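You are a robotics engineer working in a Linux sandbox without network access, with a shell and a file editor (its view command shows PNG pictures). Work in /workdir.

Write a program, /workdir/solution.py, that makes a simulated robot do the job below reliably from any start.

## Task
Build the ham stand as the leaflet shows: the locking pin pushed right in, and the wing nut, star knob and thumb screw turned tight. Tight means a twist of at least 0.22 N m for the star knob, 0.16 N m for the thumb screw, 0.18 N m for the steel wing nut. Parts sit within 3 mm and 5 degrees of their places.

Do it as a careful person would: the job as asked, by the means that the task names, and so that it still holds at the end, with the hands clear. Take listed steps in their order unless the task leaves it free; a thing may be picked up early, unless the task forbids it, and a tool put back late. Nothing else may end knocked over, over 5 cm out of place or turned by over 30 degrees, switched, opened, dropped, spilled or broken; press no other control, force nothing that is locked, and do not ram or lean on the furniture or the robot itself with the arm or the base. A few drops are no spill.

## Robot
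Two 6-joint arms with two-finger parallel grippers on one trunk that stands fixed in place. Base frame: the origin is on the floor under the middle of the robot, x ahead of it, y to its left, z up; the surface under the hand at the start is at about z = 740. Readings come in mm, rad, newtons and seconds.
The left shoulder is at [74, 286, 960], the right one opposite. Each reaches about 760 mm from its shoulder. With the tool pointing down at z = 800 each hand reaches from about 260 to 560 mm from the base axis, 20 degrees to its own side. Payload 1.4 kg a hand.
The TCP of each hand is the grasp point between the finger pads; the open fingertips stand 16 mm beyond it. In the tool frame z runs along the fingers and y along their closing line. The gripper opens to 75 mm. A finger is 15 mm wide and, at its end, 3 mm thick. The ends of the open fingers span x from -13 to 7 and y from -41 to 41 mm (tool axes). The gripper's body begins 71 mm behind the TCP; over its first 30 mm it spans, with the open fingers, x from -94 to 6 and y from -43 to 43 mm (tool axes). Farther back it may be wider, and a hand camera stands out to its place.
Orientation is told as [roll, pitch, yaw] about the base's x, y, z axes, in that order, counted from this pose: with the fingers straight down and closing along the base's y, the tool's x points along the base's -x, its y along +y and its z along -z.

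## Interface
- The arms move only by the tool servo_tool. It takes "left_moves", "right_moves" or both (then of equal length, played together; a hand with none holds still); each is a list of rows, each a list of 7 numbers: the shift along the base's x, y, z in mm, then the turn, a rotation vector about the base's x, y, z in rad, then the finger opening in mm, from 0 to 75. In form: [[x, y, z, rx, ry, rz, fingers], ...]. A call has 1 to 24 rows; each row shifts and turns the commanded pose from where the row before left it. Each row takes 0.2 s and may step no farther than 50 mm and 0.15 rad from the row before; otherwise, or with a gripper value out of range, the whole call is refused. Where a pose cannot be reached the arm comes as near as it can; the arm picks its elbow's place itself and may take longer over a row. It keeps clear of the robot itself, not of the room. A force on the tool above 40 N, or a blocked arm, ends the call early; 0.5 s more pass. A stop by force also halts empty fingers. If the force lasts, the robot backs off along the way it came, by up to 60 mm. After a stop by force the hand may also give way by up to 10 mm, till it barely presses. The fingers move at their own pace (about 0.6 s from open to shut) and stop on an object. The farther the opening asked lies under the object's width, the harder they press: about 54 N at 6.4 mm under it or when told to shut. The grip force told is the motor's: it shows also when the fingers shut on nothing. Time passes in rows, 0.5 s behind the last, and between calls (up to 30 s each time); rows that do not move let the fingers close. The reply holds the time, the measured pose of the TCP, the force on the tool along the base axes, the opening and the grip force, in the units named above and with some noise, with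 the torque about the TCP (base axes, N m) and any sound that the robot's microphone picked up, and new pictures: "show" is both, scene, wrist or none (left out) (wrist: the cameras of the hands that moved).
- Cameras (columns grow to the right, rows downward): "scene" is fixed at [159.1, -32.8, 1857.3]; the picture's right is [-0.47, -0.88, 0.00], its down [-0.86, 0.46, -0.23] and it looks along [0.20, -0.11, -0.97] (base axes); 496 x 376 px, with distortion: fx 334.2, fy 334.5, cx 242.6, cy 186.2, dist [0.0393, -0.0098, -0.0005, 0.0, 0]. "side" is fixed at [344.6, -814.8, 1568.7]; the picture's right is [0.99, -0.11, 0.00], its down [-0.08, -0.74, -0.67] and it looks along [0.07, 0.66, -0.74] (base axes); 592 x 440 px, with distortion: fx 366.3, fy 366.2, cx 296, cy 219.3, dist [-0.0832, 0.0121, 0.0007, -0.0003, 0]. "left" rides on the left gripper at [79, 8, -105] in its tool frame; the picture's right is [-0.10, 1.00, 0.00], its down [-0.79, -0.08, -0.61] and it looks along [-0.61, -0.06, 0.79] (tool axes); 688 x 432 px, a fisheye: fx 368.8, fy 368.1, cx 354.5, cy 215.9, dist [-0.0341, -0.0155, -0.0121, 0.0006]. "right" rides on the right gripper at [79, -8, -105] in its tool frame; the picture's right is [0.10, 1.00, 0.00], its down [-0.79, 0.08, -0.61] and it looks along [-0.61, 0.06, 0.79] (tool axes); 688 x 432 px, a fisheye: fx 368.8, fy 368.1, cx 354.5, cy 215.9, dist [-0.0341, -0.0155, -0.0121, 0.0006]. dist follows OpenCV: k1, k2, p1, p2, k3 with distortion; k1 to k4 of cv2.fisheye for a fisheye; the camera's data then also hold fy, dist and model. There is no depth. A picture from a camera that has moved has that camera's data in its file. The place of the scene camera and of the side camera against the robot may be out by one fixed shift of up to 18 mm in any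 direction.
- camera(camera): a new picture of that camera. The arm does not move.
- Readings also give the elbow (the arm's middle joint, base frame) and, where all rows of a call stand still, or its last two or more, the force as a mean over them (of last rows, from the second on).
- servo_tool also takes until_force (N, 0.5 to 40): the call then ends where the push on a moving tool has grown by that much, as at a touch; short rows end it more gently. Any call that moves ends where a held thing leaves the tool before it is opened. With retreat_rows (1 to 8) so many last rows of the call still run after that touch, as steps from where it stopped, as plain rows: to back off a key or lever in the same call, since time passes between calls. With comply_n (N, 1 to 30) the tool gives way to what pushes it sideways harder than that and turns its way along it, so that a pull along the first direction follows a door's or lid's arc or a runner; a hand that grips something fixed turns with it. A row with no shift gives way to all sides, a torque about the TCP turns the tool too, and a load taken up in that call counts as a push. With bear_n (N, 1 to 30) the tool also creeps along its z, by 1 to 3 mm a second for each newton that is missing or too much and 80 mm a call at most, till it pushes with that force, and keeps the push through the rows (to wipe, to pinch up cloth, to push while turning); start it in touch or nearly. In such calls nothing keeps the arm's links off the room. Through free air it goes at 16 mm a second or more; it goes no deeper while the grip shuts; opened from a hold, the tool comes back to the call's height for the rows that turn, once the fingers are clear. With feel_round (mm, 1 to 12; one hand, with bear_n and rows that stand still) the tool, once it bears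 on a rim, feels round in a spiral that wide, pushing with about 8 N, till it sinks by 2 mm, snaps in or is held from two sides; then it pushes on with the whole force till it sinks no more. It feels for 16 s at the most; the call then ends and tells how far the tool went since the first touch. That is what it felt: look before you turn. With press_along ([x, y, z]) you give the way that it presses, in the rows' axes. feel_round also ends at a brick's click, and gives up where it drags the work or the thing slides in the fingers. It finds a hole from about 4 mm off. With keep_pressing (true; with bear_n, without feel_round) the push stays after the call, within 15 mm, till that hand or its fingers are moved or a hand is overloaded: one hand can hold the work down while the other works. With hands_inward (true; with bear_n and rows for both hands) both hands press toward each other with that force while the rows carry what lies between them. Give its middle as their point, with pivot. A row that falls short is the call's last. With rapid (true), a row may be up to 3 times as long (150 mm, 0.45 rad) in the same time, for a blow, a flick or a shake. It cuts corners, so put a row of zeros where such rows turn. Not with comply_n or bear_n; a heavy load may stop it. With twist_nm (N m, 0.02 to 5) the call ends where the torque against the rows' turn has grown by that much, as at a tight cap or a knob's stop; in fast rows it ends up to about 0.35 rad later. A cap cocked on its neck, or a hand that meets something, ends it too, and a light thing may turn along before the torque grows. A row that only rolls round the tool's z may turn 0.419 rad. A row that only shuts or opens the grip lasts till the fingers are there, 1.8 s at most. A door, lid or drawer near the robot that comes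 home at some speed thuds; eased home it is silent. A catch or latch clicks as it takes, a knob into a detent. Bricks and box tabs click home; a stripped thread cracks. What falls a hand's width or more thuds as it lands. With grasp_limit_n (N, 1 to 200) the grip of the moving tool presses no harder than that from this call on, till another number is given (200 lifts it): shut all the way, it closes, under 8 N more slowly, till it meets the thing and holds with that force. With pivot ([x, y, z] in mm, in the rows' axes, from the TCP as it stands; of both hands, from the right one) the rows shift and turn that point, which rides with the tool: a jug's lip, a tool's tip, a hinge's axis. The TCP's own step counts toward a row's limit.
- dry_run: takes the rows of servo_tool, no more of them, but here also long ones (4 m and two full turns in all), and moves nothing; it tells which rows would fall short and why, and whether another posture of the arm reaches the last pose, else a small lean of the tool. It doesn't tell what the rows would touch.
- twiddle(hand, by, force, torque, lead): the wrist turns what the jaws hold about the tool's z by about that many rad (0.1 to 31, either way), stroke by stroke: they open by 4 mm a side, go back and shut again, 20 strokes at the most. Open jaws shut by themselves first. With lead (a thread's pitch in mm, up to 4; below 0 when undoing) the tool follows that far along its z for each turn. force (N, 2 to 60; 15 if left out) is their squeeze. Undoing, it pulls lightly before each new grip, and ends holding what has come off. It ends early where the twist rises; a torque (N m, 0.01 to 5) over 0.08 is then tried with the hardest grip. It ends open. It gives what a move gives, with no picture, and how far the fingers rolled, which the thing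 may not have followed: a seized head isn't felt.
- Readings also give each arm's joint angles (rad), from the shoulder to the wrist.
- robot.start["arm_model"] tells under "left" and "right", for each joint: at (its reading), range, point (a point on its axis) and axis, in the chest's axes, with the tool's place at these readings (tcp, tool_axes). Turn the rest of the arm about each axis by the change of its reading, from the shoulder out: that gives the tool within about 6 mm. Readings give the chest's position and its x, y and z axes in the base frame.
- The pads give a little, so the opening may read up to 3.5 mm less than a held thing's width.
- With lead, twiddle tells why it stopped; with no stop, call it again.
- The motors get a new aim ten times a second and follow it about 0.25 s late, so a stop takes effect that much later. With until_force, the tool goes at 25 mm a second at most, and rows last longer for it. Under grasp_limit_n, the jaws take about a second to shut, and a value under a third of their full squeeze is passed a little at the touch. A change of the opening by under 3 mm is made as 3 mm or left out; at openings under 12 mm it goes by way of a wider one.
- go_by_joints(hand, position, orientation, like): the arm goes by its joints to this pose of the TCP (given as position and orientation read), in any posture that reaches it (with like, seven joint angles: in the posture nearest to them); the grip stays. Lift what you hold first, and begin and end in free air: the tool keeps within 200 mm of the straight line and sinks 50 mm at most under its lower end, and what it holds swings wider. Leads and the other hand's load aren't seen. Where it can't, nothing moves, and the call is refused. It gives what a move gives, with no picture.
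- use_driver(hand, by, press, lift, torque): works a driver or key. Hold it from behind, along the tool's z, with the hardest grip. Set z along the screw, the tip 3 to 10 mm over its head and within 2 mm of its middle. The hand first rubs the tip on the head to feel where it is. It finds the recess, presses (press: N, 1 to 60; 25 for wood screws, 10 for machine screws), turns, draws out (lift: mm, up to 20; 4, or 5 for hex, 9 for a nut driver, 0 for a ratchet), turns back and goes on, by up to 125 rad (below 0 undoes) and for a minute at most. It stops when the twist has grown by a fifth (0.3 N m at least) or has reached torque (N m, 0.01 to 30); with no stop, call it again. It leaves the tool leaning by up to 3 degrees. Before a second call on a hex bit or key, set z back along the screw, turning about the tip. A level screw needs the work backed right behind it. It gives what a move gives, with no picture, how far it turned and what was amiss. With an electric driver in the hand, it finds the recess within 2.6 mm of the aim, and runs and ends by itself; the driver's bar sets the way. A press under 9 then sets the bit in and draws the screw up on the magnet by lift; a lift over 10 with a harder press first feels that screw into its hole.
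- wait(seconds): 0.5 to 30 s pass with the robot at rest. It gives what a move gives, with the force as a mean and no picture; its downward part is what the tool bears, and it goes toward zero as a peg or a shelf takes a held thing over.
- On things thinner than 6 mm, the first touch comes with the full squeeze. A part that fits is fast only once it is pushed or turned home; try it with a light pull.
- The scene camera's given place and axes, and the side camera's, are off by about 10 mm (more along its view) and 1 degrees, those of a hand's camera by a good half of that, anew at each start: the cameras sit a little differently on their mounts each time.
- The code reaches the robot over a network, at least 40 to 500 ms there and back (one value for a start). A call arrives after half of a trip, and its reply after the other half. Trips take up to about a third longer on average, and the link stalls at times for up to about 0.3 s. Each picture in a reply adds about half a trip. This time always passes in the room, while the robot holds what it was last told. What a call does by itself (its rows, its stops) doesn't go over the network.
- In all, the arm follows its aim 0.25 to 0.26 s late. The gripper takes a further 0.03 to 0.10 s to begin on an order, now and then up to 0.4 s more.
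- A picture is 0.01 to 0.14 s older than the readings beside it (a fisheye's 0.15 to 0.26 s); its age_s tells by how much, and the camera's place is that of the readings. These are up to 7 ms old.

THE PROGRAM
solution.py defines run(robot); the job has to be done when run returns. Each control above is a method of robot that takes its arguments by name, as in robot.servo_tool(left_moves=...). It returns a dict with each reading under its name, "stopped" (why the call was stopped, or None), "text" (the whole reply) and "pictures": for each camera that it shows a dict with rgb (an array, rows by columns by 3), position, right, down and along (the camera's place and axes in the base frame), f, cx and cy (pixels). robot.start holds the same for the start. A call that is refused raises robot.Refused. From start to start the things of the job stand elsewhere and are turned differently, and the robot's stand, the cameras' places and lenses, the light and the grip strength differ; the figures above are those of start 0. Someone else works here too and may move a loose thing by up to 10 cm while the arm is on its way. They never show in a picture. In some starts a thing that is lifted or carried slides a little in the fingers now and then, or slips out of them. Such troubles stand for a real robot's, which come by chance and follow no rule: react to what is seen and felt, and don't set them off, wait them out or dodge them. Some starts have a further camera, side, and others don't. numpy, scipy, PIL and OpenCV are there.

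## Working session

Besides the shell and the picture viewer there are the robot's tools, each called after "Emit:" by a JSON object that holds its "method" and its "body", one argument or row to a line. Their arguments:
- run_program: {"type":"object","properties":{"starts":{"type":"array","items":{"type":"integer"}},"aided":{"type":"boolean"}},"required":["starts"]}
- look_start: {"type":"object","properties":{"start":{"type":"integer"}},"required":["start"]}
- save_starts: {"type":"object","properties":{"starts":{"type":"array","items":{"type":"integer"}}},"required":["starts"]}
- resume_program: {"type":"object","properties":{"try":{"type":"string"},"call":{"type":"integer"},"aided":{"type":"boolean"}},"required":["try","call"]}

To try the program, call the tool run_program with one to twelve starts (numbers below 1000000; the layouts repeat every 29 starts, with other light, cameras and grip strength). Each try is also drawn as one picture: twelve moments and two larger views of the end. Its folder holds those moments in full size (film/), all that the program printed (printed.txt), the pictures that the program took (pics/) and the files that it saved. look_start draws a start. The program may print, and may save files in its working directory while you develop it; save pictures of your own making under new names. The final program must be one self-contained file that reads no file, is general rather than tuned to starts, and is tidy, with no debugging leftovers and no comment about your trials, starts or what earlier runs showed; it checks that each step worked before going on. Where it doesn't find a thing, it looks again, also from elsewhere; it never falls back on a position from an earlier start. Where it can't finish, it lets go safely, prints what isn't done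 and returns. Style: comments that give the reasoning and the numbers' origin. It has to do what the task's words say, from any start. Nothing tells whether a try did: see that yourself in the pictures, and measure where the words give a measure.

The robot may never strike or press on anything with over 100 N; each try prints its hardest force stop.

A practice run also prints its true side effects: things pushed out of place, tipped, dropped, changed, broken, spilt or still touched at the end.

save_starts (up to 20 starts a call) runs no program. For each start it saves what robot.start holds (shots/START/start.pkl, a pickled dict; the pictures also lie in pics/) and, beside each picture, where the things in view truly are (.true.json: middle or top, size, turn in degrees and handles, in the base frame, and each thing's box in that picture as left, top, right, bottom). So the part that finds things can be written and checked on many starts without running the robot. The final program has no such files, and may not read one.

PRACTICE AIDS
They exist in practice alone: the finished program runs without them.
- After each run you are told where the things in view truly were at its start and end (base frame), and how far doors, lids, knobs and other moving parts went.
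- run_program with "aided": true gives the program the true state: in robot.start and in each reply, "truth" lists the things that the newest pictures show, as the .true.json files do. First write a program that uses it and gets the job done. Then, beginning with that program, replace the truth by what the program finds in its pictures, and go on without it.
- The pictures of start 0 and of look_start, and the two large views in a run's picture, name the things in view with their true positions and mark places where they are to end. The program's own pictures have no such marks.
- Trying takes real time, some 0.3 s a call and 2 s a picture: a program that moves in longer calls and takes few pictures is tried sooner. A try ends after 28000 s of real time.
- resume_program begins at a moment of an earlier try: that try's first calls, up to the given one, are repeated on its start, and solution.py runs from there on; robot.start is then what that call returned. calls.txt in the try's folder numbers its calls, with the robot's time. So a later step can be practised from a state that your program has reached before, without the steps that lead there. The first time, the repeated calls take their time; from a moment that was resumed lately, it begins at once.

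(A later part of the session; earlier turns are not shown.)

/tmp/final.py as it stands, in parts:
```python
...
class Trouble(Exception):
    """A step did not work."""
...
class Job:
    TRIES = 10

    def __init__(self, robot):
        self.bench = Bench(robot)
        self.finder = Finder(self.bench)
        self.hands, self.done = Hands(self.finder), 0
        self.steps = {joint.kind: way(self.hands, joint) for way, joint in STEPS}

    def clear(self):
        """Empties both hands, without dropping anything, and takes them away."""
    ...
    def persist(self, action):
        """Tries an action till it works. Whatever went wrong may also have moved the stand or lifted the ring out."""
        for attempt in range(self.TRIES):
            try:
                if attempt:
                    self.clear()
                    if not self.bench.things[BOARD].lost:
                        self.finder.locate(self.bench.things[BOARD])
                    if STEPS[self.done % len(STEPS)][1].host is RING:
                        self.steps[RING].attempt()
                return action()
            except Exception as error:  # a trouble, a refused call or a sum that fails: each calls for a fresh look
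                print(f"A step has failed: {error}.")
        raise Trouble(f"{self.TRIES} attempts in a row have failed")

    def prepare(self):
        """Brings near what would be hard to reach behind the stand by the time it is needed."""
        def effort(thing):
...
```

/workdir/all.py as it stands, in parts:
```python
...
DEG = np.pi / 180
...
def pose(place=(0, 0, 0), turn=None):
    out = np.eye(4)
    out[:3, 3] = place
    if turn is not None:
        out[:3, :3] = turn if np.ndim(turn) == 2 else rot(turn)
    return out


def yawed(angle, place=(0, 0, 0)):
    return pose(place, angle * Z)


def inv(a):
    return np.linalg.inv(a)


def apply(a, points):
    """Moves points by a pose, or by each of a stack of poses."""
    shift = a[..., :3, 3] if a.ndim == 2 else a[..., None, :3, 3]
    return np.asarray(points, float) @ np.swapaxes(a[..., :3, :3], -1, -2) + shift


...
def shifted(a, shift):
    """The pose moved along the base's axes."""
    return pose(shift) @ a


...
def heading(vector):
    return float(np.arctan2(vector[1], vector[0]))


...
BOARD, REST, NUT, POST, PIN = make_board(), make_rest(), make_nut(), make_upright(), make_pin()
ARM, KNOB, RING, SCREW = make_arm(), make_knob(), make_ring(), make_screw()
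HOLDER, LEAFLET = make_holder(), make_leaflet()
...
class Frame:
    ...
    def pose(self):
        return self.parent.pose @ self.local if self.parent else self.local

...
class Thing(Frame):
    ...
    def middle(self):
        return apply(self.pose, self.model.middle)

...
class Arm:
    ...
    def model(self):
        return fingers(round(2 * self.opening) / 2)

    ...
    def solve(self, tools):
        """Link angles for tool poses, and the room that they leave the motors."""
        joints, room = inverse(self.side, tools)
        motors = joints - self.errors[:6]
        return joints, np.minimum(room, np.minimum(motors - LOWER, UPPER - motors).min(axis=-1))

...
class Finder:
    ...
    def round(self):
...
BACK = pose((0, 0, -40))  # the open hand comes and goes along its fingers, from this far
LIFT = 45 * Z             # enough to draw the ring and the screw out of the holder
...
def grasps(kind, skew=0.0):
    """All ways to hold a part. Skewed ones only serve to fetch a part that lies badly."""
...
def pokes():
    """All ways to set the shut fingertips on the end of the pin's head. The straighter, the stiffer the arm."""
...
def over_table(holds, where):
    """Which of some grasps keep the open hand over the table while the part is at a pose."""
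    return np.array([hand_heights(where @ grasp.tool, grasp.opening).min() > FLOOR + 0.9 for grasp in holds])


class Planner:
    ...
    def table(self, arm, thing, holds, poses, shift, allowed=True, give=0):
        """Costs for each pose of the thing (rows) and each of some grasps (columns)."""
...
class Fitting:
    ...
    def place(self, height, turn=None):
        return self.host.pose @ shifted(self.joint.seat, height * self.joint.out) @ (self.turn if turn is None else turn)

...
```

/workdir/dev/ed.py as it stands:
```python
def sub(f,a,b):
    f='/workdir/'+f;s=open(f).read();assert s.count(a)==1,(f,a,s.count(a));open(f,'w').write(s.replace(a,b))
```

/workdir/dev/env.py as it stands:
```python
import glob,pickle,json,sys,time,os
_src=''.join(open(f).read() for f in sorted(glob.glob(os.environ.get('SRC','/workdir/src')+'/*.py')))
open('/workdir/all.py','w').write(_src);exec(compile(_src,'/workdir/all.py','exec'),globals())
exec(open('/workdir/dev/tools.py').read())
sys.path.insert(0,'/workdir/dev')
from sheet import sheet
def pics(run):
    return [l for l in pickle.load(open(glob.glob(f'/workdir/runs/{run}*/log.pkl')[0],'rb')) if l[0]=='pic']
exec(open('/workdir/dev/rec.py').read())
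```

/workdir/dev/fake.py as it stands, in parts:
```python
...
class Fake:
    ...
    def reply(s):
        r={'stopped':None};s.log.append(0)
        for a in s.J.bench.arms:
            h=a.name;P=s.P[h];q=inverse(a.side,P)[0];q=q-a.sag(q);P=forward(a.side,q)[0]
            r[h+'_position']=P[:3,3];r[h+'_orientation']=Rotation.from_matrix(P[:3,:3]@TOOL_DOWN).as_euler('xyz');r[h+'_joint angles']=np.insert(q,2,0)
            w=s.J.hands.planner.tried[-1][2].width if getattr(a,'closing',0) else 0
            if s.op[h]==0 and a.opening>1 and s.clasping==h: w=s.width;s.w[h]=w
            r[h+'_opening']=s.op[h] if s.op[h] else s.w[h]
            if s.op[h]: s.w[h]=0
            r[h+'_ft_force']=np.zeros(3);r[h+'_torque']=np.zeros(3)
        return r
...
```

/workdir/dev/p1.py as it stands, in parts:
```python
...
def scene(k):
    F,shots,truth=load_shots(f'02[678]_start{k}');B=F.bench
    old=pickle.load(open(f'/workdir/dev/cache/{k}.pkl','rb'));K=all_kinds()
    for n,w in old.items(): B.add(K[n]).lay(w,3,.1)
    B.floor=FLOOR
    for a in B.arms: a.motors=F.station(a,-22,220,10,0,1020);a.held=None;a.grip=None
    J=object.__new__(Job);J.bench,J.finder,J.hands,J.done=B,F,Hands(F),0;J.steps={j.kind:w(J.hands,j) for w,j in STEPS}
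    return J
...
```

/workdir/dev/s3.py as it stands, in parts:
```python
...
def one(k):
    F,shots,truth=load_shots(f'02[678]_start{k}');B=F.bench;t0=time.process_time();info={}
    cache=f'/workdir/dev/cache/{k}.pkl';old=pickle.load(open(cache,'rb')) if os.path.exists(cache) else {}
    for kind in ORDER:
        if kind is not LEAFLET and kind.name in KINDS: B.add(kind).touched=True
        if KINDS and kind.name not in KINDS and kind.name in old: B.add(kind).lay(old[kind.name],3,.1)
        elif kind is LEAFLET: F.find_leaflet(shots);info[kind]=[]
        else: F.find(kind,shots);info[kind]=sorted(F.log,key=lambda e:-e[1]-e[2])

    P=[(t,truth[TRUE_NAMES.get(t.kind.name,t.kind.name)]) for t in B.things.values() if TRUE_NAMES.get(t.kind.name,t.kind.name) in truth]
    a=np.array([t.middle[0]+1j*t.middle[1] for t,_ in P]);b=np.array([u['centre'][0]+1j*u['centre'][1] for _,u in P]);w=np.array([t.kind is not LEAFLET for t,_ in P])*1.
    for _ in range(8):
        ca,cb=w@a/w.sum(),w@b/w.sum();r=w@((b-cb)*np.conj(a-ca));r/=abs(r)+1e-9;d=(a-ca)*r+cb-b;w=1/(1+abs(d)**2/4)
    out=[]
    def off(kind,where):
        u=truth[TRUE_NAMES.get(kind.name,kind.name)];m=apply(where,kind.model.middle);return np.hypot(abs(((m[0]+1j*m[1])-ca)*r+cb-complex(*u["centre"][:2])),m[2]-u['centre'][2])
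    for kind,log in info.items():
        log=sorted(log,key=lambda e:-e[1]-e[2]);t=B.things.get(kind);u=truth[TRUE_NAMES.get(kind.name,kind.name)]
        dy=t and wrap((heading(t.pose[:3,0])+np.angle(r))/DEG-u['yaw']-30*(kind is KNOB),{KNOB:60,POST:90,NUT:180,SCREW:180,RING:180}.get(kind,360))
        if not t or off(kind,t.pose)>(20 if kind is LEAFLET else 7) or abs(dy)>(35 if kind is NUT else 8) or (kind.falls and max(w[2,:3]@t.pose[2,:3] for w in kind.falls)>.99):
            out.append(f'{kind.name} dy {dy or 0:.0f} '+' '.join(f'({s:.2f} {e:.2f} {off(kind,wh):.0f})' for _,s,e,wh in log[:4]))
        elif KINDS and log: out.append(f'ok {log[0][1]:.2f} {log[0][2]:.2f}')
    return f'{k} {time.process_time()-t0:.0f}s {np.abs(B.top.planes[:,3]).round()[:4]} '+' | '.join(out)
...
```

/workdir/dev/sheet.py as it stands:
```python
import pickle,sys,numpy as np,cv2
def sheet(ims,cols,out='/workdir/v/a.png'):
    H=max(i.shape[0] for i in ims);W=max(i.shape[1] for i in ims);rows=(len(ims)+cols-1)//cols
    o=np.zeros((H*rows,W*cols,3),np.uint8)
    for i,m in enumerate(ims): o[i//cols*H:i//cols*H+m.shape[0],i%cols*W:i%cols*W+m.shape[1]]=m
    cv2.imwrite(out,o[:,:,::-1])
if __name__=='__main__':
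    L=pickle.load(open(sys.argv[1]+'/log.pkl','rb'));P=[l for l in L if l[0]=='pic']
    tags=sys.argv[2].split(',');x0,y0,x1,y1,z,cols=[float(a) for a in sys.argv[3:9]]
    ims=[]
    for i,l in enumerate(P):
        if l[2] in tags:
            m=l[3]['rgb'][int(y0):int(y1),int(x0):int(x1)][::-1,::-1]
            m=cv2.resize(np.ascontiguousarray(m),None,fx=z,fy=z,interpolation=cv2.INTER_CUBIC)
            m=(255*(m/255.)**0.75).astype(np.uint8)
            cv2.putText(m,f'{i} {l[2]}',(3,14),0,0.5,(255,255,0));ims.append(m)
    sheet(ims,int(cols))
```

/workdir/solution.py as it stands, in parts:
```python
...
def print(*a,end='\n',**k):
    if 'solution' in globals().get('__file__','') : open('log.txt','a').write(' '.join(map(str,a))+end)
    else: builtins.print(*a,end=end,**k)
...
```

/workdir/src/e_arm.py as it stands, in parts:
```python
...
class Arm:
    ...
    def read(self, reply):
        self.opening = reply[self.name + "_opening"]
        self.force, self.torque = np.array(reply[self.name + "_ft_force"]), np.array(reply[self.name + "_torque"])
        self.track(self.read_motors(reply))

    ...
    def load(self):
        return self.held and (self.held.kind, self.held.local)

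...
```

```bash
cd /workdir && export OMP_NUM_THREADS=1 && python - <<'E'
import sys,pickle
sys.path.insert(0,'/workdir/dev')
from ed import sub
sub('src/l_job.py','''    TRIES = 10
''','''    TRIES = 10           # attempts at one step
    PATIENCE = 4 * 3600  # s after which no step is tried again; the job takes about an hour
''')
sub('src/l_job.py','''                print(f"A step has failed: {error}.")
        raise Trouble(f"{self.TRIES} attempts in a row have failed")
''','''                print(f"A step has failed: {error}.")
            if max(arm.clock for arm in self.bench.arms) > self.PATIENCE:
                raise Trouble("the time is up")
        raise Trouble(f"{self.TRIES} attempts in a row have failed")
''')
sub('src/e_arm.py','''        self.opening = reply[self.name + "_opening"]
''','''        self.clock, self.opening = reply["clock"], reply[self.name + "_opening"]
''')
sub('dev/fake.py',"r={'stopped':None};","r={'stopped':None,'clock':0};")
log=pickle.load(open('runs/071_start130/rec.pkl','rb'))
from collections import Counter
print(Counter((n,type(r.get('clock')).__name__,bool(r.get('stopped'))) for n,k,r in log))
import glob
for f in glob.glob('runs/07[01]*/rec.pkl'):
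    assert all(isinstance(r.get('clock'),(int,float)) for n,k,r in pickle.load(open(f,'rb'))),f
E
python dev/final.py && sed -n '/^class Job/,$p' solution.py && rm -rf old/src_072 && cp -r src old/src_072 && cp solution.py old/final_072.py && python -c "
import solution,pickle,glob;print(solution.run)"; rm -rf __pycache__; df -h /workdir | tail -1
```

```text
Counter({('servo_tool', 'float', False): 2163, ('go_by_joints', 'float', False): 24, ('servo_tool', 'float', True): 15, ('wait', 'float', False): 15, ('start', 'float', False): 1})
unused local candidates score
unused local candidates score
undefined set()
2896 lines; over 130: 0 over 120: 50 max 130
class Job:
    TRIES = 10           # attempts at one step
    PATIENCE = 4 * 3600  # s after which no step is tried again; the job takes about an hour

    def __init__(self, robot):
        self.bench = Bench(robot)
        self.finder = Finder(self.bench)
        self.hands, self.done = Hands(self.finder), 0
        self.steps = {joint.kind: way(self.hands, joint) for way, joint in STEPS}

    def clear(self):
        """Empties both hands, without dropping anything, and takes them away."""
        for arm in sorted(self.bench.arms, key=lambda arm: bool(arm.held)):
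            if arm.held:
                self.steps[arm.held.kind].withdraw(arm)
                self.hands.put_away(arm)
            elif arm.order == 0 and arm.opening > 0.5 and arm.grip:
                self.hands.let_go(arm)
            self.finder.park(arm)

    def persist(self, action):
        """Tries an action till it works. Whatever went wrong may also have moved the stand or lifted the ring out."""
        for attempt in range(self.TRIES):
            try:
                if attempt:
                    self.clear()
                    if not self.bench.things[BOARD].lost:
                        self.finder.locate(self.bench.things[BOARD])
                    if STEPS[self.done % len(STEPS)][1].host is RING:
                        self.steps[RING].attempt()
                return action()
            except Exception as error:  # a trouble, a refused call or a sum that fails: each calls for a fresh look
                print(f"A step has failed: {error}.")
            if max(arm.clock for arm in self.bench.arms) > self.PATIENCE:
                raise Trouble("the time is up")
        raise Trouble(f"{self.TRIES} attempts in a row have failed")

    def prepare(self):
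        """Brings near what would be hard to reach behind the stand by the time it is needed."""
        def effort(thing):
            holds, costs = self.hands.planner.pickings(thing)
            return min((row.min() + 10 * holds[0].skew for row in costs.values()), default=np.inf)

        steps = list(self.steps.values())
        for index, step in enumerate(steps):
            if not step.thing.lost:
                with contextlib.ExitStack() as stand:
                    for earlier in steps[:index]:
                        stand.enter_context(earlier.thing.suppose(earlier.host, earlier.joint.seat))
                    later = effort(step.thing)
                if later > 3 and later > effort(step.thing) + 1.5:
                    self.hands.bring_near(step.thing)

    def survey(self):
        self.persist(lambda: self.finder.survey(self.finder.calibrate()))
        self.persist(self.prepare)

    def build(self):
        for step in list(self.steps.values())[self.done:]:
            self.persist(step.attempt)
            self.done += 1
        self.persist(self.steps[RING].attempt)  # it only stands in its hole, and the screw's strokes have pulled at it

    def leave(self):
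        for _ in range(3):
                return self.clear()


def run(robot):
    job = Job(robot)
    try:
        job.survey()
        job.build()
    except Trouble as trouble:
        undone = [joint.kind.name for _, joint in STEPS[job.done:]] or [RING.name]
        print(f"Giving up: {trouble}. Not in place: {', '.join(undone)}.")
    finally:
        job.leave()
<function run at 0x7f00115409a0>
/dev/vda        252G   12G   70G  15% /
```

Emit:
{"method": "run_program", "body": {
  "starts": [200,201,202,203,204,205,206,207,208,209,210,211],
  "aided": false
}}

```text
start 200: the program ran to its end; ended at 3675 s after 1434 calls; force stops 0; side effects: none; picture: runs/072_start200/film.png
truly, at the start (base frame, mm): stand board middle [425.0, -153.0, 772.0], turned -92.0 degrees; spiked rest middle [321.0, 148.0, 765.0], turned -95.0 degrees; upright middle [408.0, 313.0, 832.0], turned 134.0 degrees; locking pin middle [260.0, -388.0, 751.0], turned -136.0 degrees; wooden arm middle [366.0, -625.0, 750.0], turned -71.0 degrees; hoof ring middle [477.0, 169.0, 818.0], turned -87.0 degrees; steel wing nut middle [242.0, -82.0, 747.0], turned -121.0 degrees; star knob middle [477.0, -457.0, 751.0], turned 94.0 degrees; thumb screw middle [557.0, -21.0, 748.0], turned 3.0 degrees; pine holder middle [477.0, 174.0, 762.0], turned -87.0 degrees
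truly, at the end (base frame, mm): stand board middle [426.0, -169.0, 772.0], turned -91.0 degrees; spiked rest middle [429.0, -53.0, 789.0], turned -91.0 degrees; upright middle [423.0, -318.0, 857.0], turned 89.0 degrees; locking pin middle [404.0, -318.0, 784.0], turned -92.0 degrees; wooden arm middle [425.0, -276.0, 923.0], turned -93.0 degrees; hoof ring middle [427.0, -236.0, 966.0], turned -96.0 degrees; steel wing nut middle [428.0, -101.0, 778.0], turned 55.0 degrees; star knob middle [423.0, -316.0, 946.0], turned 103.0 degrees; thumb screw middle [427.0, -235.0, 1013.0], turned 83.0 degrees; pine holder middle [477.0, 174.0, 762.0], turned -87.0 degrees

start 201: the program ran to its end; ended at 4126 s after 1625 calls; force stops 0; side effects: none; picture: runs/072_start201/film.png
truly, at the start (base frame, mm): stand board middle [465.0, -112.0, 772.0], turned -90.0 degrees; spiked rest middle [397.0, 184.0, 765.0], turned 178.0 degrees; upright middle [274.0, 139.0, 832.0], turned -6.0 degrees; locking pin middle [316.0, -341.0, 751.0], turned 175.0 degrees; wooden arm middle [340.0, -515.0, 750.0], turned 98.0 degrees; hoof ring middle [595.0, 228.0, 818.0], turned -92.0 degrees; steel wing nut middle [270.0, -8.0, 747.0], turned -93.0 degrees; star knob middle [485.0, -420.0, 751.0], turned -164.0 degrees; thumb screw middle [655.0, 97.0, 748.0], turned 101.0 degrees; pine holder middle [595.0, 233.0, 762.0], turned -92.0 degrees
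truly, at the end (base frame, mm): stand board middle [465.0, -112.0, 772.0], turned -90.0 degrees; spiked rest middle [466.0, 3.0, 789.0], turned -90.0 degrees; upright middle [463.0, -260.0, 857.0], turned -90.0 degrees; locking pin middle [445.0, -261.0, 784.0], turned -92.0 degrees; wooden arm middle [463.0, -219.0, 923.0], turned -89.0 degrees; hoof ring middle [463.0, -178.0, 966.0], turned -91.0 degrees; steel wing nut middle [465.0, -44.0, 778.0], turned 59.0 degrees; star knob middle [464.0, -259.0, 946.0], turned 164.0 degrees; thumb screw middle [463.0, -177.0, 1013.0], turned 87.0 degrees; pine holder middle [595.0, 233.0, 762.0], turned -92.0 degrees

start 202: the program ran to its end; ended at 4069 s after 1450 calls; force stops 0; side effects: none; picture: runs/072_start202/film.png
truly, at the start (base frame, mm): stand board middle [415.0, -30.0, 772.0], turned -94.0 degrees; spiked rest middle [387.0, 386.0, 765.0], turned -162.0 degrees; upright middle [313.0, 218.0, 832.0], turned 116.0 degrees; locking pin middle [277.0, -283.0, 751.0], turned -7.0 degrees; wooden arm middle [599.0, -166.0, 750.0], turned 166.0 degrees; hoof ring middle [559.0, 350.0, 818.0], turned -100.0 degrees; steel wing nut middle [267.0, 143.0, 747.0], turned -31.0 degrees; star knob middle [418.0, -362.0, 751.0], turned -32.0 degrees; thumb screw middle [602.0, 51.0, 748.0], turned -170.0 degrees; pine holder middle [560.0, 355.0, 762.0], turned -100.0 degrees
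truly, at the end (base frame, mm): stand board middle [416.0, -30.0, 772.0], turned -94.0 degrees; spiked rest middle [424.0, 86.0, 789.0], turned -94.0 degrees; upright middle [407.0, -178.0, 857.0], turned 86.0 degrees; locking pin middle [387.0, -178.0, 784.0], turned -100.0 degrees; wooden arm middle [411.0, -137.0, 924.0], turned -95.0 degrees; hoof ring middle [416.0, -96.0, 966.0], turned -97.0 degrees; steel wing nut middle [420.0, 38.0, 778.0], turned 54.0 degrees; star knob middle [408.0, -176.0, 946.0], turned -22.0 degrees; thumb screw middle [416.0, -95.0, 1013.0], turned -88.0 degrees; pine holder middle [560.0, 355.0, 762.0], turned -100.0 degrees

start 203: the program ran to its end; ended at 5668 s after 2126 calls; force stops 0; side effects: none; picture: runs/072_start203/film.png
truly, at the start (base frame, mm): stand board middle [494.0, -150.0, 772.0], turned -87.0 degrees; spiked rest middle [343.0, 300.0, 765.0], turned 115.0 degrees; upright middle [658.0, 245.0, 832.0], turned 55.0 degrees; locking pin middle [327.0, -160.0, 751.0], turned 20.0 degrees; wooden arm middle [400.0, -533.0, 750.0], turned 31.0 degrees; hoof ring middle [535.0, 210.0, 818.0], turned -90.0 degrees; steel wing nut middle [277.0, 39.0, 747.0], turned -40.0 degrees; star knob middle [300.0, -295.0, 751.0], turned -97.0 degrees; thumb screw middle [579.0, 156.0, 779.0], turned 29.0 degrees; pine holder middle [535.0, 215.0, 762.0], turned -90.0 degrees; leaflet middle [775.0, -130.0, 873.0], turned -76.0 degrees
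truly, at the end (base frame, mm): stand board middle [494.0, -150.0, 772.0], turned -87.0 degrees; spiked rest middle [487.0, -34.0, 789.0], turned -87.0 degrees; upright middle [503.0, -298.0, 857.0], turned 93.0 degrees; locking pin middle [484.0, -301.0, 784.0], turned -86.0 degrees; wooden arm middle [501.0, -257.0, 923.0], turned -87.0 degrees; hoof ring middle [499.0, -216.0, 966.0], turned -89.0 degrees; steel wing nut middle [490.0, -82.0, 778.0], turned 56.0 degrees; star knob middle [503.0, -297.0, 946.0], turned 164.0 degrees; thumb screw middle [499.0, -216.0, 1013.0], turned -76.0 degrees; pine holder middle [535.0, 214.0, 762.0], turned -90.0 degrees
A step has failed: the spiked rest does not go on.
A step has failed: the hoof ring does not go on.
A step has failed: no hand can take the thumb screw.
A step has failed: no hand can take the thumb screw.
A step has failed: no hand can take the thumb screw.
A step has failed: no hand can take the thumb screw.
A step has failed: no hand can take the thumb screw.

start 204: the program ran to its end; ended at 4772 s after 1790 calls; force stops 0; side effects: none; picture: runs/072_start204/film.png
truly, at the start (base frame, mm): stand board middle [565.0, -37.0, 772.0], turned -84.0 degrees; spiked rest middle [446.0, 319.0, 765.0], turned 180.0 degrees; upright middle [607.0, 456.0, 832.0], turned 177.0 degrees; locking pin middle [401.0, -278.0, 751.0], turned 104.0 degrees; wooden arm middle [532.0, -366.0, 750.0], turned 179.0 degrees; hoof ring middle [631.0, 286.0, 818.0], turned -109.0 degrees; steel wing nut middle [373.0, -13.0, 747.0], turned -46.0 degrees; star knob middle [489.0, -432.0, 751.0], turned -95.0 degrees; thumb screw middle [403.0, 143.0, 748.0], turned -71.0 degrees; pine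 holder middle [633.0, 290.0, 762.0], turned -109.0 degrees
truly, at the end (base frame, mm): stand board middle [566.0, -36.0, 772.0], turned -84.0 degrees; spiked rest middle [554.0, 79.0, 789.0], turned -83.0 degrees; upright middle [582.0, -184.0, 857.0], turned 96.0 degrees; locking pin middle [563.0, -188.0, 784.0], turned -88.0 degrees; wooden arm middle [578.0, -143.0, 923.0], turned -85.0 degrees; hoof ring middle [574.0, -102.0, 966.0], turned -87.0 degrees; steel wing nut middle [559.0, 31.0, 778.0], turned 59.0 degrees; star knob middle [582.0, -182.0, 946.0], turned -131.0 degrees; thumb screw middle [575.0, -101.0, 1013.0], turned -81.0 degrees; pine holder middle [633.0, 290.0, 762.0], turned -109.0 degrees
A step has failed: the spiked rest has slipped out of the hand.
A step has failed: the grip on the locking pin is 20.0 mm wide.

start 205: the program ran to its end; ended at 1833 s after 381 calls; force stops 0; side effects: none; picture: runs/072_start205/film.png
truly, at the start (base frame, mm): stand board middle [384.0, -56.0, 772.0], turned -94.0 degrees; spiked rest middle [311.0, 329.0, 765.0], turned 131.0 degrees; upright middle [549.0, 389.0, 832.0], turned 27.0 degrees; locking pin middle [302.0, -347.0, 751.0], turned -161.0 degrees; wooden arm middle [442.0, -303.0, 750.0], turned 1.0 degrees; hoof ring middle [456.0, 262.0, 818.0], turned -91.0 degrees; steel wing nut middle [238.0, -30.0, 747.0], turned -108.0 degrees; star knob middle [498.0, -411.0, 751.0], turned 135.0 degrees; thumb screw middle [552.0, 264.0, 748.0], turned -160.0 degrees; pine holder middle [456.0, 267.0, 762.0], turned -91.0 degrees
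truly, at the end (base frame, mm): stand board middle [385.0, -56.0, 772.0], turned -94.0 degrees; spiked rest middle [394.0, 59.0, 789.0], turned -95.0 degrees; upright middle [549.0, 389.0, 832.0], turned 27.0 degrees; locking pin middle [302.0, -347.0, 751.0], turned -161.0 degrees; wooden arm middle [442.0, -303.0, 750.0], turned 1.0 degrees; hoof ring middle [456.0, 262.0, 818.0], turned -91.0 degrees; steel wing nut middle [286.0, -109.0, 751.0], turned 145.0 degrees; star knob middle [498.0, -411.0, 751.0], turned 135.0 degrees; thumb screw middle [552.0, 264.0, 748.0], turned -160.0 degrees; pine holder middle [456.0, 267.0, 762.0], turned -91.0 degrees
A step has failed: the grip on the wing nut is 10.5 mm wide.
A step has failed: no hand can take the wing nut.
A step has failed: no hand can take the wing nut.
A step has failed: no hand can take the wing nut.
A step has failed: no hand can take the wing nut.
A step has failed: no hand can take the wing nut.
A step has failed: no hand can take the wing nut.
A step has failed: no hand can take the wing nut.
A step has failed: no hand can take the wing nut.
A step has failed: no hand can take the wing nut.
Giving up: 10 attempts in a row have failed. Not in place: wing nut, upright, locking pin, wooden arm, star knob, hoof ring, thumb screw.

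start 206: the program ran to its end; ended at 4061 s after 1566 calls; force stops 0; side effects: none; picture: runs/072_start206/film.png
truly, at the start (base frame, mm): stand board middle [419.0, -87.0, 772.0], turned -89.0 degrees; spiked rest middle [297.0, 373.0, 765.0], turned 109.0 degrees; upright middle [517.0, 404.0, 832.0], turned -123.0 degrees; locking pin middle [293.0, -328.0, 751.0], turned 163.0 degrees; wooden arm middle [585.0, -402.0, 750.0], turned -101.0 degrees; hoof ring middle [442.0, 259.0, 818.0], turned -91.0 degrees; steel wing nut middle [295.0, -99.0, 747.0], turned -139.0 degrees; star knob middle [456.0, -363.0, 751.0], turned 128.0 degrees; thumb screw middle [547.0, 155.0, 748.0], turned 176.0 degrees; pine holder middle [442.0, 264.0, 762.0], turned -91.0 degrees; leaflet middle [722.0, -101.0, 873.0], turned -88.0 degrees
truly, at the end (base frame, mm): stand board middle [424.0, -104.0, 772.0], turned -89.0 degrees; spiked rest middle [423.0, 10.0, 789.0], turned -89.0 degrees; upright middle [426.0, -253.0, 857.0], turned 91.0 degrees; locking pin middle [407.0, -255.0, 784.0], turned -88.0 degrees; wooden arm middle [427.0, -212.0, 923.0], turned -90.0 degrees; hoof ring middle [427.0, -171.0, 966.0], turned -92.0 degrees; steel wing nut middle [423.0, -36.0, 778.0], turned -121.0 degrees; star knob middle [427.0, -251.0, 946.0], turned 106.0 degrees; thumb screw middle [427.0, -170.0, 1013.0], turned -93.0 degrees; pine holder middle [442.0, 264.0, 762.0], turned -91.0 degrees

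start 207: the program ran to its end; ended at 4372 s after 1600 calls; force stops 0; side effects: none; picture: runs/072_start207/film.png
truly, at the start (base frame, mm): stand board middle [510.0, -70.0, 772.0], turned -90.0 degrees; spiked rest middle [392.0, 345.0, 765.0], turned 154.0 degrees; upright middle [735.0, 275.0, 832.0], turned 26.0 degrees; locking pin middle [362.0, -234.0, 751.0], turned 176.0 degrees; wooden arm middle [548.0, -388.0, 750.0], turned -15.0 degrees; hoof ring middle [553.0, 288.0, 818.0], turned -81.0 degrees; steel wing nut middle [385.0, -8.0, 747.0], turned 20.0 degrees; star knob middle [420.0, -354.0, 751.0], turned 66.0 degrees; thumb screw middle [642.0, 63.0, 748.0], turned 29.0 degrees; pine holder middle [553.0, 293.0, 762.0], turned -81.0 degrees
truly, at the end (base frame, mm): stand board middle [509.0, -70.0, 772.0], turned -90.0 degrees; spiked rest middle [510.0, 46.0, 789.0], turned -90.0 degrees; upright middle [509.0, -218.0, 857.0], turned -90.0 degrees; locking pin middle [490.0, -219.0, 784.0], turned -91.0 degrees; wooden arm middle [510.0, -177.0, 923.0], turned -91.0 degrees; hoof ring middle [511.0, -136.0, 966.0], turned -91.0 degrees; steel wing nut middle [509.0, -2.0, 778.0], turned 46.0 degrees; star knob middle [509.0, -217.0, 946.0], turned 43.0 degrees; thumb screw middle [612.0, -86.0, 748.0], turned 34.0 degrees; pine holder middle [553.0, 293.0, 762.0], turned -81.0 degrees
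A step has failed: the hoof ring is not home.
A step has failed: the thumb screw has slipped out of the hand.
A step has failed: no hand can take the thumb screw.
A step has failed: no hand can take the thumb screw.
A step has failed: no hand can take the thumb screw.
A step has failed: no hand can take the thumb screw.
A step has failed: no hand can take the thumb screw.
A step has failed: no hand can take the thumb screw.
A step has failed: no hand can take the thumb screw.
A step has failed: no hand can take the thumb screw.
A step has failed: no hand can take the thumb screw.
Giving up: 10 attempts in a row have failed. Not in place: thumb screw.

start 208: the program ran to its end; ended at 4771 s after 1861 calls; force stops 0; side effects: none; picture: runs/072_start208/film.png
truly, at the start (base frame, mm): stand board middle [485.0, -23.0, 772.0], turned -89.0 degrees; spiked rest middle [386.0, 291.0, 765.0], turned -92.0 degrees; upright middle [320.0, 187.0, 832.0], turned 106.0 degrees; locking pin middle [363.0, -138.0, 751.0], turned 174.0 degrees; wooden arm middle [510.0, -329.0, 750.0], turned 177.0 degrees; hoof ring middle [533.0, 355.0, 818.0], turned -85.0 degrees; steel wing nut middle [334.0, -4.0, 747.0], turned -168.0 degrees; star knob middle [385.0, -298.0, 751.0], turned 74.0 degrees; thumb screw middle [629.0, 114.0, 748.0], turned 134.0 degrees; pine holder middle [533.0, 360.0, 762.0], turned -85.0 degrees
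truly, at the end (base frame, mm): stand board middle [484.0, -23.0, 772.0], turned -89.0 degrees; spiked rest middle [483.0, 92.0, 789.0], turned -89.0 degrees; upright middle [488.0, -171.0, 857.0], turned 91.0 degrees; locking pin middle [467.0, -173.0, 784.0], turned -90.0 degrees; wooden arm middle [487.0, -130.0, 923.0], turned -89.0 degrees; hoof ring middle [487.0, -90.0, 966.0], turned -89.0 degrees; steel wing nut middle [483.0, 45.0, 778.0], turned -120.0 degrees; star knob middle [488.0, -170.0, 946.0], turned 43.0 degrees; thumb screw middle [487.0, -89.0, 1013.0], turned -88.0 degrees; pine holder middle [532.0, 360.0, 762.0], turned -85.0 degrees
A step has failed: the wing nut has shifted in the hand.
A step has failed: the grip on the locking pin is 0.0 mm wide.
A step has failed: the wooden arm has slipped out of the hand.

start 209: the program ran to its end; ended at 3898 s after 1497 calls; force stops 0; side effects: none; picture: runs/072_start209/film.png
truly, at the start (base frame, mm): stand board middle [410.0, 30.0, 772.0], turned -90.0 degrees; spiked rest middle [314.0, 441.0, 765.0], turned 81.0 degrees; upright middle [621.0, 469.0, 832.0], turned 17.0 degrees; locking pin middle [261.0, -294.0, 751.0], turned -97.0 degrees; wooden arm middle [461.0, -279.0, 750.0], turned 116.0 degrees; hoof ring middle [512.0, 350.0, 818.0], turned -101.0 degrees; steel wing nut middle [282.0, 225.0, 747.0], turned -131.0 degrees; star knob middle [375.0, -304.0, 751.0], turned -77.0 degrees; thumb screw middle [380.0, 298.0, 748.0], turned 157.0 degrees; pine holder middle [513.0, 355.0, 762.0], turned -101.0 degrees
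truly, at the end (base frame, mm): stand board middle [411.0, 16.0, 772.0], turned -90.0 degrees; spiked rest middle [412.0, 131.0, 789.0], turned -90.0 degrees; upright middle [411.0, -133.0, 857.0], turned -90.0 degrees; locking pin middle [392.0, -135.0, 784.0], turned -89.0 degrees; wooden arm middle [411.0, -92.0, 923.0], turned -90.0 degrees; hoof ring middle [411.0, -51.0, 966.0], turned -92.0 degrees; steel wing nut middle [411.0, 84.0, 778.0], turned -138.0 degrees; star knob middle [411.0, -131.0, 946.0], turned -137.0 degrees; thumb screw middle [411.0, -50.0, 1013.0], turned 93.0 degrees; pine holder middle [512.0, 355.0, 762.0], turned -101.0 degrees

start 210: the program ran to its end; ended at 2730 s after 797 calls; force stops 0; side effects: none; picture: runs/072_start210/film.png
truly, at the start (base frame, mm): stand board middle [478.0, -80.0, 772.0], turned 97.0 degrees; spiked rest middle [335.0, 394.0, 765.0], turned 117.0 degrees; upright middle [607.0, 240.0, 832.0], turned -83.0 degrees; locking pin middle [301.0, -239.0, 751.0], turned 152.0 degrees; wooden arm middle [364.0, -520.0, 750.0], turned -161.0 degrees; hoof ring middle [535.0, 260.0, 818.0], turned -90.0 degrees; steel wing nut middle [318.0, -50.0, 747.0], turned -105.0 degrees; star knob middle [484.0, -344.0, 751.0], turned -120.0 degrees; thumb screw middle [401.0, 215.0, 748.0], turned -169.0 degrees; pine holder middle [535.0, 265.0, 762.0], turned -90.0 degrees
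truly, at the end (base frame, mm): stand board middle [479.0, -80.0, 772.0], turned 97.0 degrees; spiked rest middle [492.0, -195.0, 789.0], turned 97.0 degrees; upright middle [460.0, 69.0, 856.0], turned -83.0 degrees; locking pin middle [512.0, 75.0, 782.0], turned 95.0 degrees; wooden arm middle [364.0, -520.0, 750.0], turned -161.0 degrees; hoof ring middle [535.0, 260.0, 818.0], turned -90.0 degrees; steel wing nut middle [487.0, -147.0, 778.0], turned -116.0 degrees; star knob middle [484.0, -344.0, 751.0], turned -120.0 degrees; thumb screw middle [401.0, 215.0, 748.0], turned -169.0 degrees; pine holder middle [535.0, 265.0, 762.0], turned -90.0 degrees
A step has failed: the wing nut is not where it was.
A step has failed: no finger reaches the locking pin.
A step has failed: no finger reaches the locking pin.
A step has failed: no finger reaches the locking pin.
A step has failed: no finger reaches the locking pin.
A step has failed: no finger reaches the locking pin.
A step has failed: no finger reaches the locking pin.
A step has failed: no finger reaches the locking pin.
A step has failed: no finger reaches the locking pin.
A step has failed: no finger reaches the locking pin.
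A step has failed: no finger reaches the locking pin.
Giving up: 10 attempts in a row have failed. Not in place: locking pin, wooden arm, star knob, hoof ring, thumb screw.

start 211: the program ran to its end; ended at 4664 s after 1681 calls; force stops 0; side effects: none; picture: runs/072_start211/film.png
truly, at the start (base frame, mm): stand board middle [367.0, -169.0, 772.0], turned -91.0 degrees; spiked rest middle [293.0, 285.0, 765.0], turned 73.0 degrees; upright middle [620.0, 256.0, 832.0], turned -26.0 degrees; locking pin middle [231.0, -319.0, 751.0], turned -24.0 degrees; wooden arm middle [560.0, -487.0, 750.0], turned 170.0 degrees; hoof ring middle [461.0, 240.0, 818.0], turned -83.0 degrees; steel wing nut middle [310.0, 79.0, 747.0], turned -19.0 degrees; star knob middle [296.0, -451.0, 751.0], turned 2.0 degrees; thumb screw middle [567.0, 116.0, 748.0], turned -101.0 degrees; pine holder middle [460.0, 245.0, 762.0], turned -83.0 degrees; leaflet middle [607.0, -201.0, 873.0], turned -90.0 degrees
truly, at the end (base frame, mm): stand board middle [368.0, -168.0, 772.0], turned -91.0 degrees; spiked rest middle [371.0, -54.0, 789.0], turned -91.0 degrees; upright middle [365.0, -317.0, 857.0], turned -91.0 degrees; locking pin middle [346.0, -318.0, 784.0], turned 94.0 degrees; wooden arm middle [367.0, -276.0, 923.0], turned -92.0 degrees; hoof ring middle [368.0, -235.0, 966.0], turned -95.0 degrees; steel wing nut middle [369.0, -100.0, 778.0], turned 55.0 degrees; star knob middle [365.0, -315.0, 946.0], turned 42.0 degrees; thumb screw middle [368.0, -234.0, 1013.0], turned -92.0 degrees; pine holder middle [460.0, 245.0, 762.0], turned -83.0 degrees; leaflet middle [607.0, -201.0, 873.0], turned -90.0 degrees
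A step has failed: the left arm has no room where it is to go.
A step has failed: the left arm has no room where it is to go.
```

```bash
cd /workdir && ls runs/072_start205 runs/072_start205/film | head -40; cat dev/p1.py | head -40
```

```text
runs/072_start205:
calls.txt
film
film.png
pics
printed.txt
solution.py

runs/072_start205/film:
00_0s.png
01_38s.png
02_89s.png
03_136s.png
04_228s.png
05_362s.png
06_509s.png
07_868s.png
08_1102s.png
09_1318s.png
10_1630s.png
11_1833s.png
# offline: prepare and swing choices on the surveyed layouts
from env import *
from multiprocessing import Pool
import io
def scene(k):
    F,shots,truth=load_shots(f'02[678]_start{k}');B=F.bench
    old=pickle.load(open(f'/workdir/dev/cache/{k}.pkl','rb'));K=all_kinds()
    for n,w in old.items(): B.add(K[n]).lay(w,3,.1)
    B.floor=FLOOR
    for a in B.arms: a.motors=F.station(a,-22,220,10,0,1020);a.held=None;a.grip=None
    J=object.__new__(Job);J.bench,J.finder,J.hands,J.done=B,F,Hands(F),0;J.steps={j.kind:w(J.hands,j) for w,j in STEPS}
    return J
class Stop(Exception): pass
def one(k):
    global note
    J=scene(k);out=[];t0=time.process_time()
    note=lambda *a,**k: out.append(' '.join(map(str,a)).replace('prepare ','').replace('np.float64',''))
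    J.hands.bring_near=lambda t: out.append('NEAR')
    J.prepare();t1=time.process_time()
    for kind in (REST,NUT,POST): s=J.steps[kind];s.thing.parent,s.thing.local=s.host,s.joint.seat
    s=J.steps[PIN]
    def stop(*a): raise Stop
    J.finder.locate=stop;s.swing=lambda a: (out.append(f'SWING {a/DEG:.0f} {s.handle(a)[0]:.1f} {s.handle(a)[1].name}'),stop())
    try: s.bring()
    except Stop: pass
    return f'{k} {t1-t0:.0f}s {time.process_time()-t1:.0f}s '+' | '.join(o[-14:] if i<8 and len(o)<20 else o for i,o in enumerate(out))
if __name__=='__main__':
  with Pool(2) as p:
    for s in p.imap(one,[int(a) for a in sys.argv[1:]] or range(29)): print(s,flush=True)
```

View /workdir/runs/072_start205/film.png

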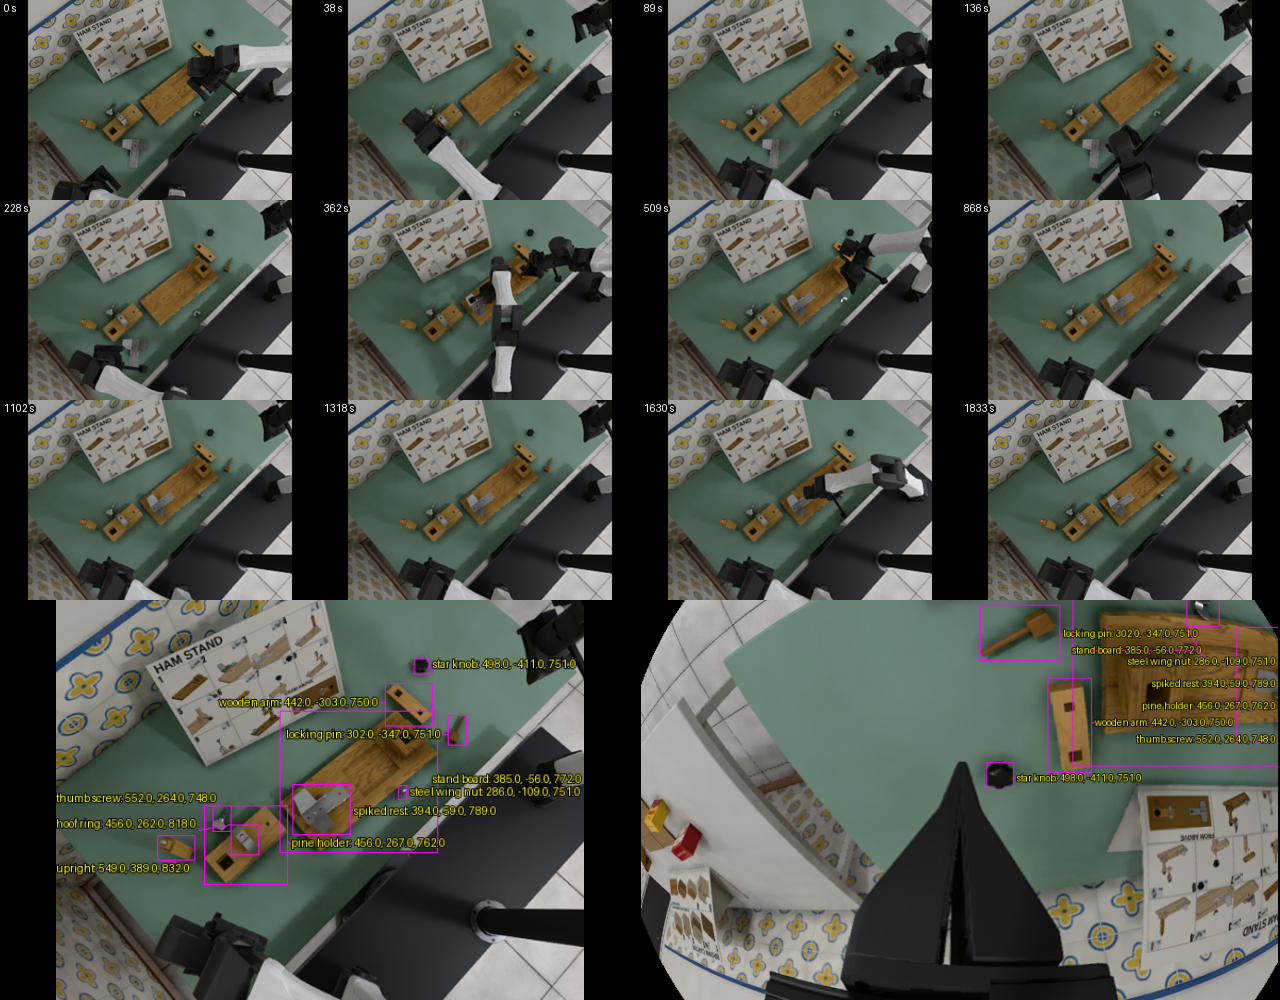

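```bash
cd /workdir && export OMP_NUM_THREADS=1 && cat > dev/q1.py <<'E'
# dead ends rebuilt from true poses
from env import *
import env
from p1 import scene
def seat(J,n):
    for s in list(J.steps.values())[:n]: s.thing.parent,s.thing.local=s.host,s.joint.seat
    J.done=n
def lay(J,kind,way,x,y,yaw):
    w=shifted(way,-apply(way,kind.model.middle)*(1,1,0));t=J.bench.things[kind];t.lay(yawed(yaw*DEG,(x,y,0))@w,3,.1);t.touched=True;return t
def case(n):
    if n==205: J=scene(205%29);seat(J,1);t=lay(J,NUT,NUT.rests[1],286,-109,145)
    if n==207: J=scene(207%29);seat(J,7);t=lay(J,SCREW,SCREW.falls[0],612,-86,34)
    if n==210:
        J=scene(210%29);seat(J,4);t=J.bench.things[PIN];t.local=shifted(t.local,-33*Y)
    return J,t
if __name__=='__main__':
  for n in (205,207,210):
    J,t=case(n);B=J.bench;P=J.hands.planner
    print(n,'board',B.things[BOARD].middle.round(),round(heading(B.things[BOARD].pose[:3,0])/DEG),'leaflet',B.things[LEAFLET].pose[:3,3].round(),'thing',t.middle.round(),apply(inv(B.things[BOARD].pose),t.middle).round())
    if n==210:
        s=J.steps[PIN]
        for arm in B.arms:
            tools=np.array([s.place(0,np.eye(4))@p.tool for p in pokes()]);room=arm.solve(np.array([tools,tools@BACK,shifted(tools,s.out*48)]))[1]
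            print(arm.name,len(tools),'reach',(room>.04).sum(1),(room.min(0)>.04).sum(),'free',(P.table(arm,t,pokes(),[s.place(0,np.eye(4))],s.out*48)<np.inf).sum())
        continue
    for skew in (0,12,24,36):
        holds=grasps(t.kind,skew*DEG) if skew else grasps(t.kind);tools=np.array([t.pose@g.tool for g in holds]);ok=over_table(holds,t.pose)
        for arm in B.arms:
            room=arm.solve(np.array([tools,tools@BACK,shifted(tools,LIFT)]))[1].min(0)
            print(' ',skew,arm.name,len(holds),'over',ok.sum(),'reach',((room>.04)&ok).sum(),'free',[(P.table(arm,t,holds,[t.pose],LIFT,give=g)<np.inf).sum() for g in (0,2.5,6)])
E
python dev/q1.py 2>&1 | sed 's/np.int64//g'
```

```text
205 board [395. -54. 775.] -94 leaflet [632.   5. 740.] thing [ 286. -109.  750.] [  62. -104.   11.]
  0 left 1132 over 340 reach 172 free [(2), (4), (37)]
  0 right 1132 over 340 reach 193 free [(15), (22), (46)]
  12 left 9840 over 2012 reach 832 free [(19), (27), (78)]
  12 right 9840 over 2012 reach 1351 free [(90), (147), (274)]
  24 left 8904 over 1168 reach 449 free [(21), (38), (103)]
  24 right 8904 over 1168 reach 814 free [(71), (120), (210)]
  36 left 7712 over 756 reach 357 free [(36), (58), (98)]
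  36 right 7712 over 756 reach 459 free [(36), (65), (134)]
207 board [515. -47. 775.] -87 leaflet [750. -28. 740.] thing [612. -86. 748.] [44. 95.  8.]
  0 left 1588 over 113 reach 1 free [(0), (0), (0)]
  0 right 1588 over 113 reach 3 free [(0), (0), (0)]
  12 left 17196 over 477 reach 2 free [(0), (0), (0)]
  12 right 17196 over 477 reach 4 free [(0), (0), (0)]
  24 left 17560 over 381 reach 5 free [(0), (0), (0)]
  24 right 17560 over 381 reach 2 free [(0), (0), (0)]
  36 left 17304 over 241 reach 1 free [(0), (0), (0)]
  36 right 17304 over 241 reach 4 free [(0), (0), (0)]
210 board [475. -79. 775.] 97 leaflet [682. -10. 740.] thing [507.  75. 784.] [150. -50.  44.]
left 611 reach [38 34 14] 12 free 0
right 611 reach [5 4 0] 0 free 0
```

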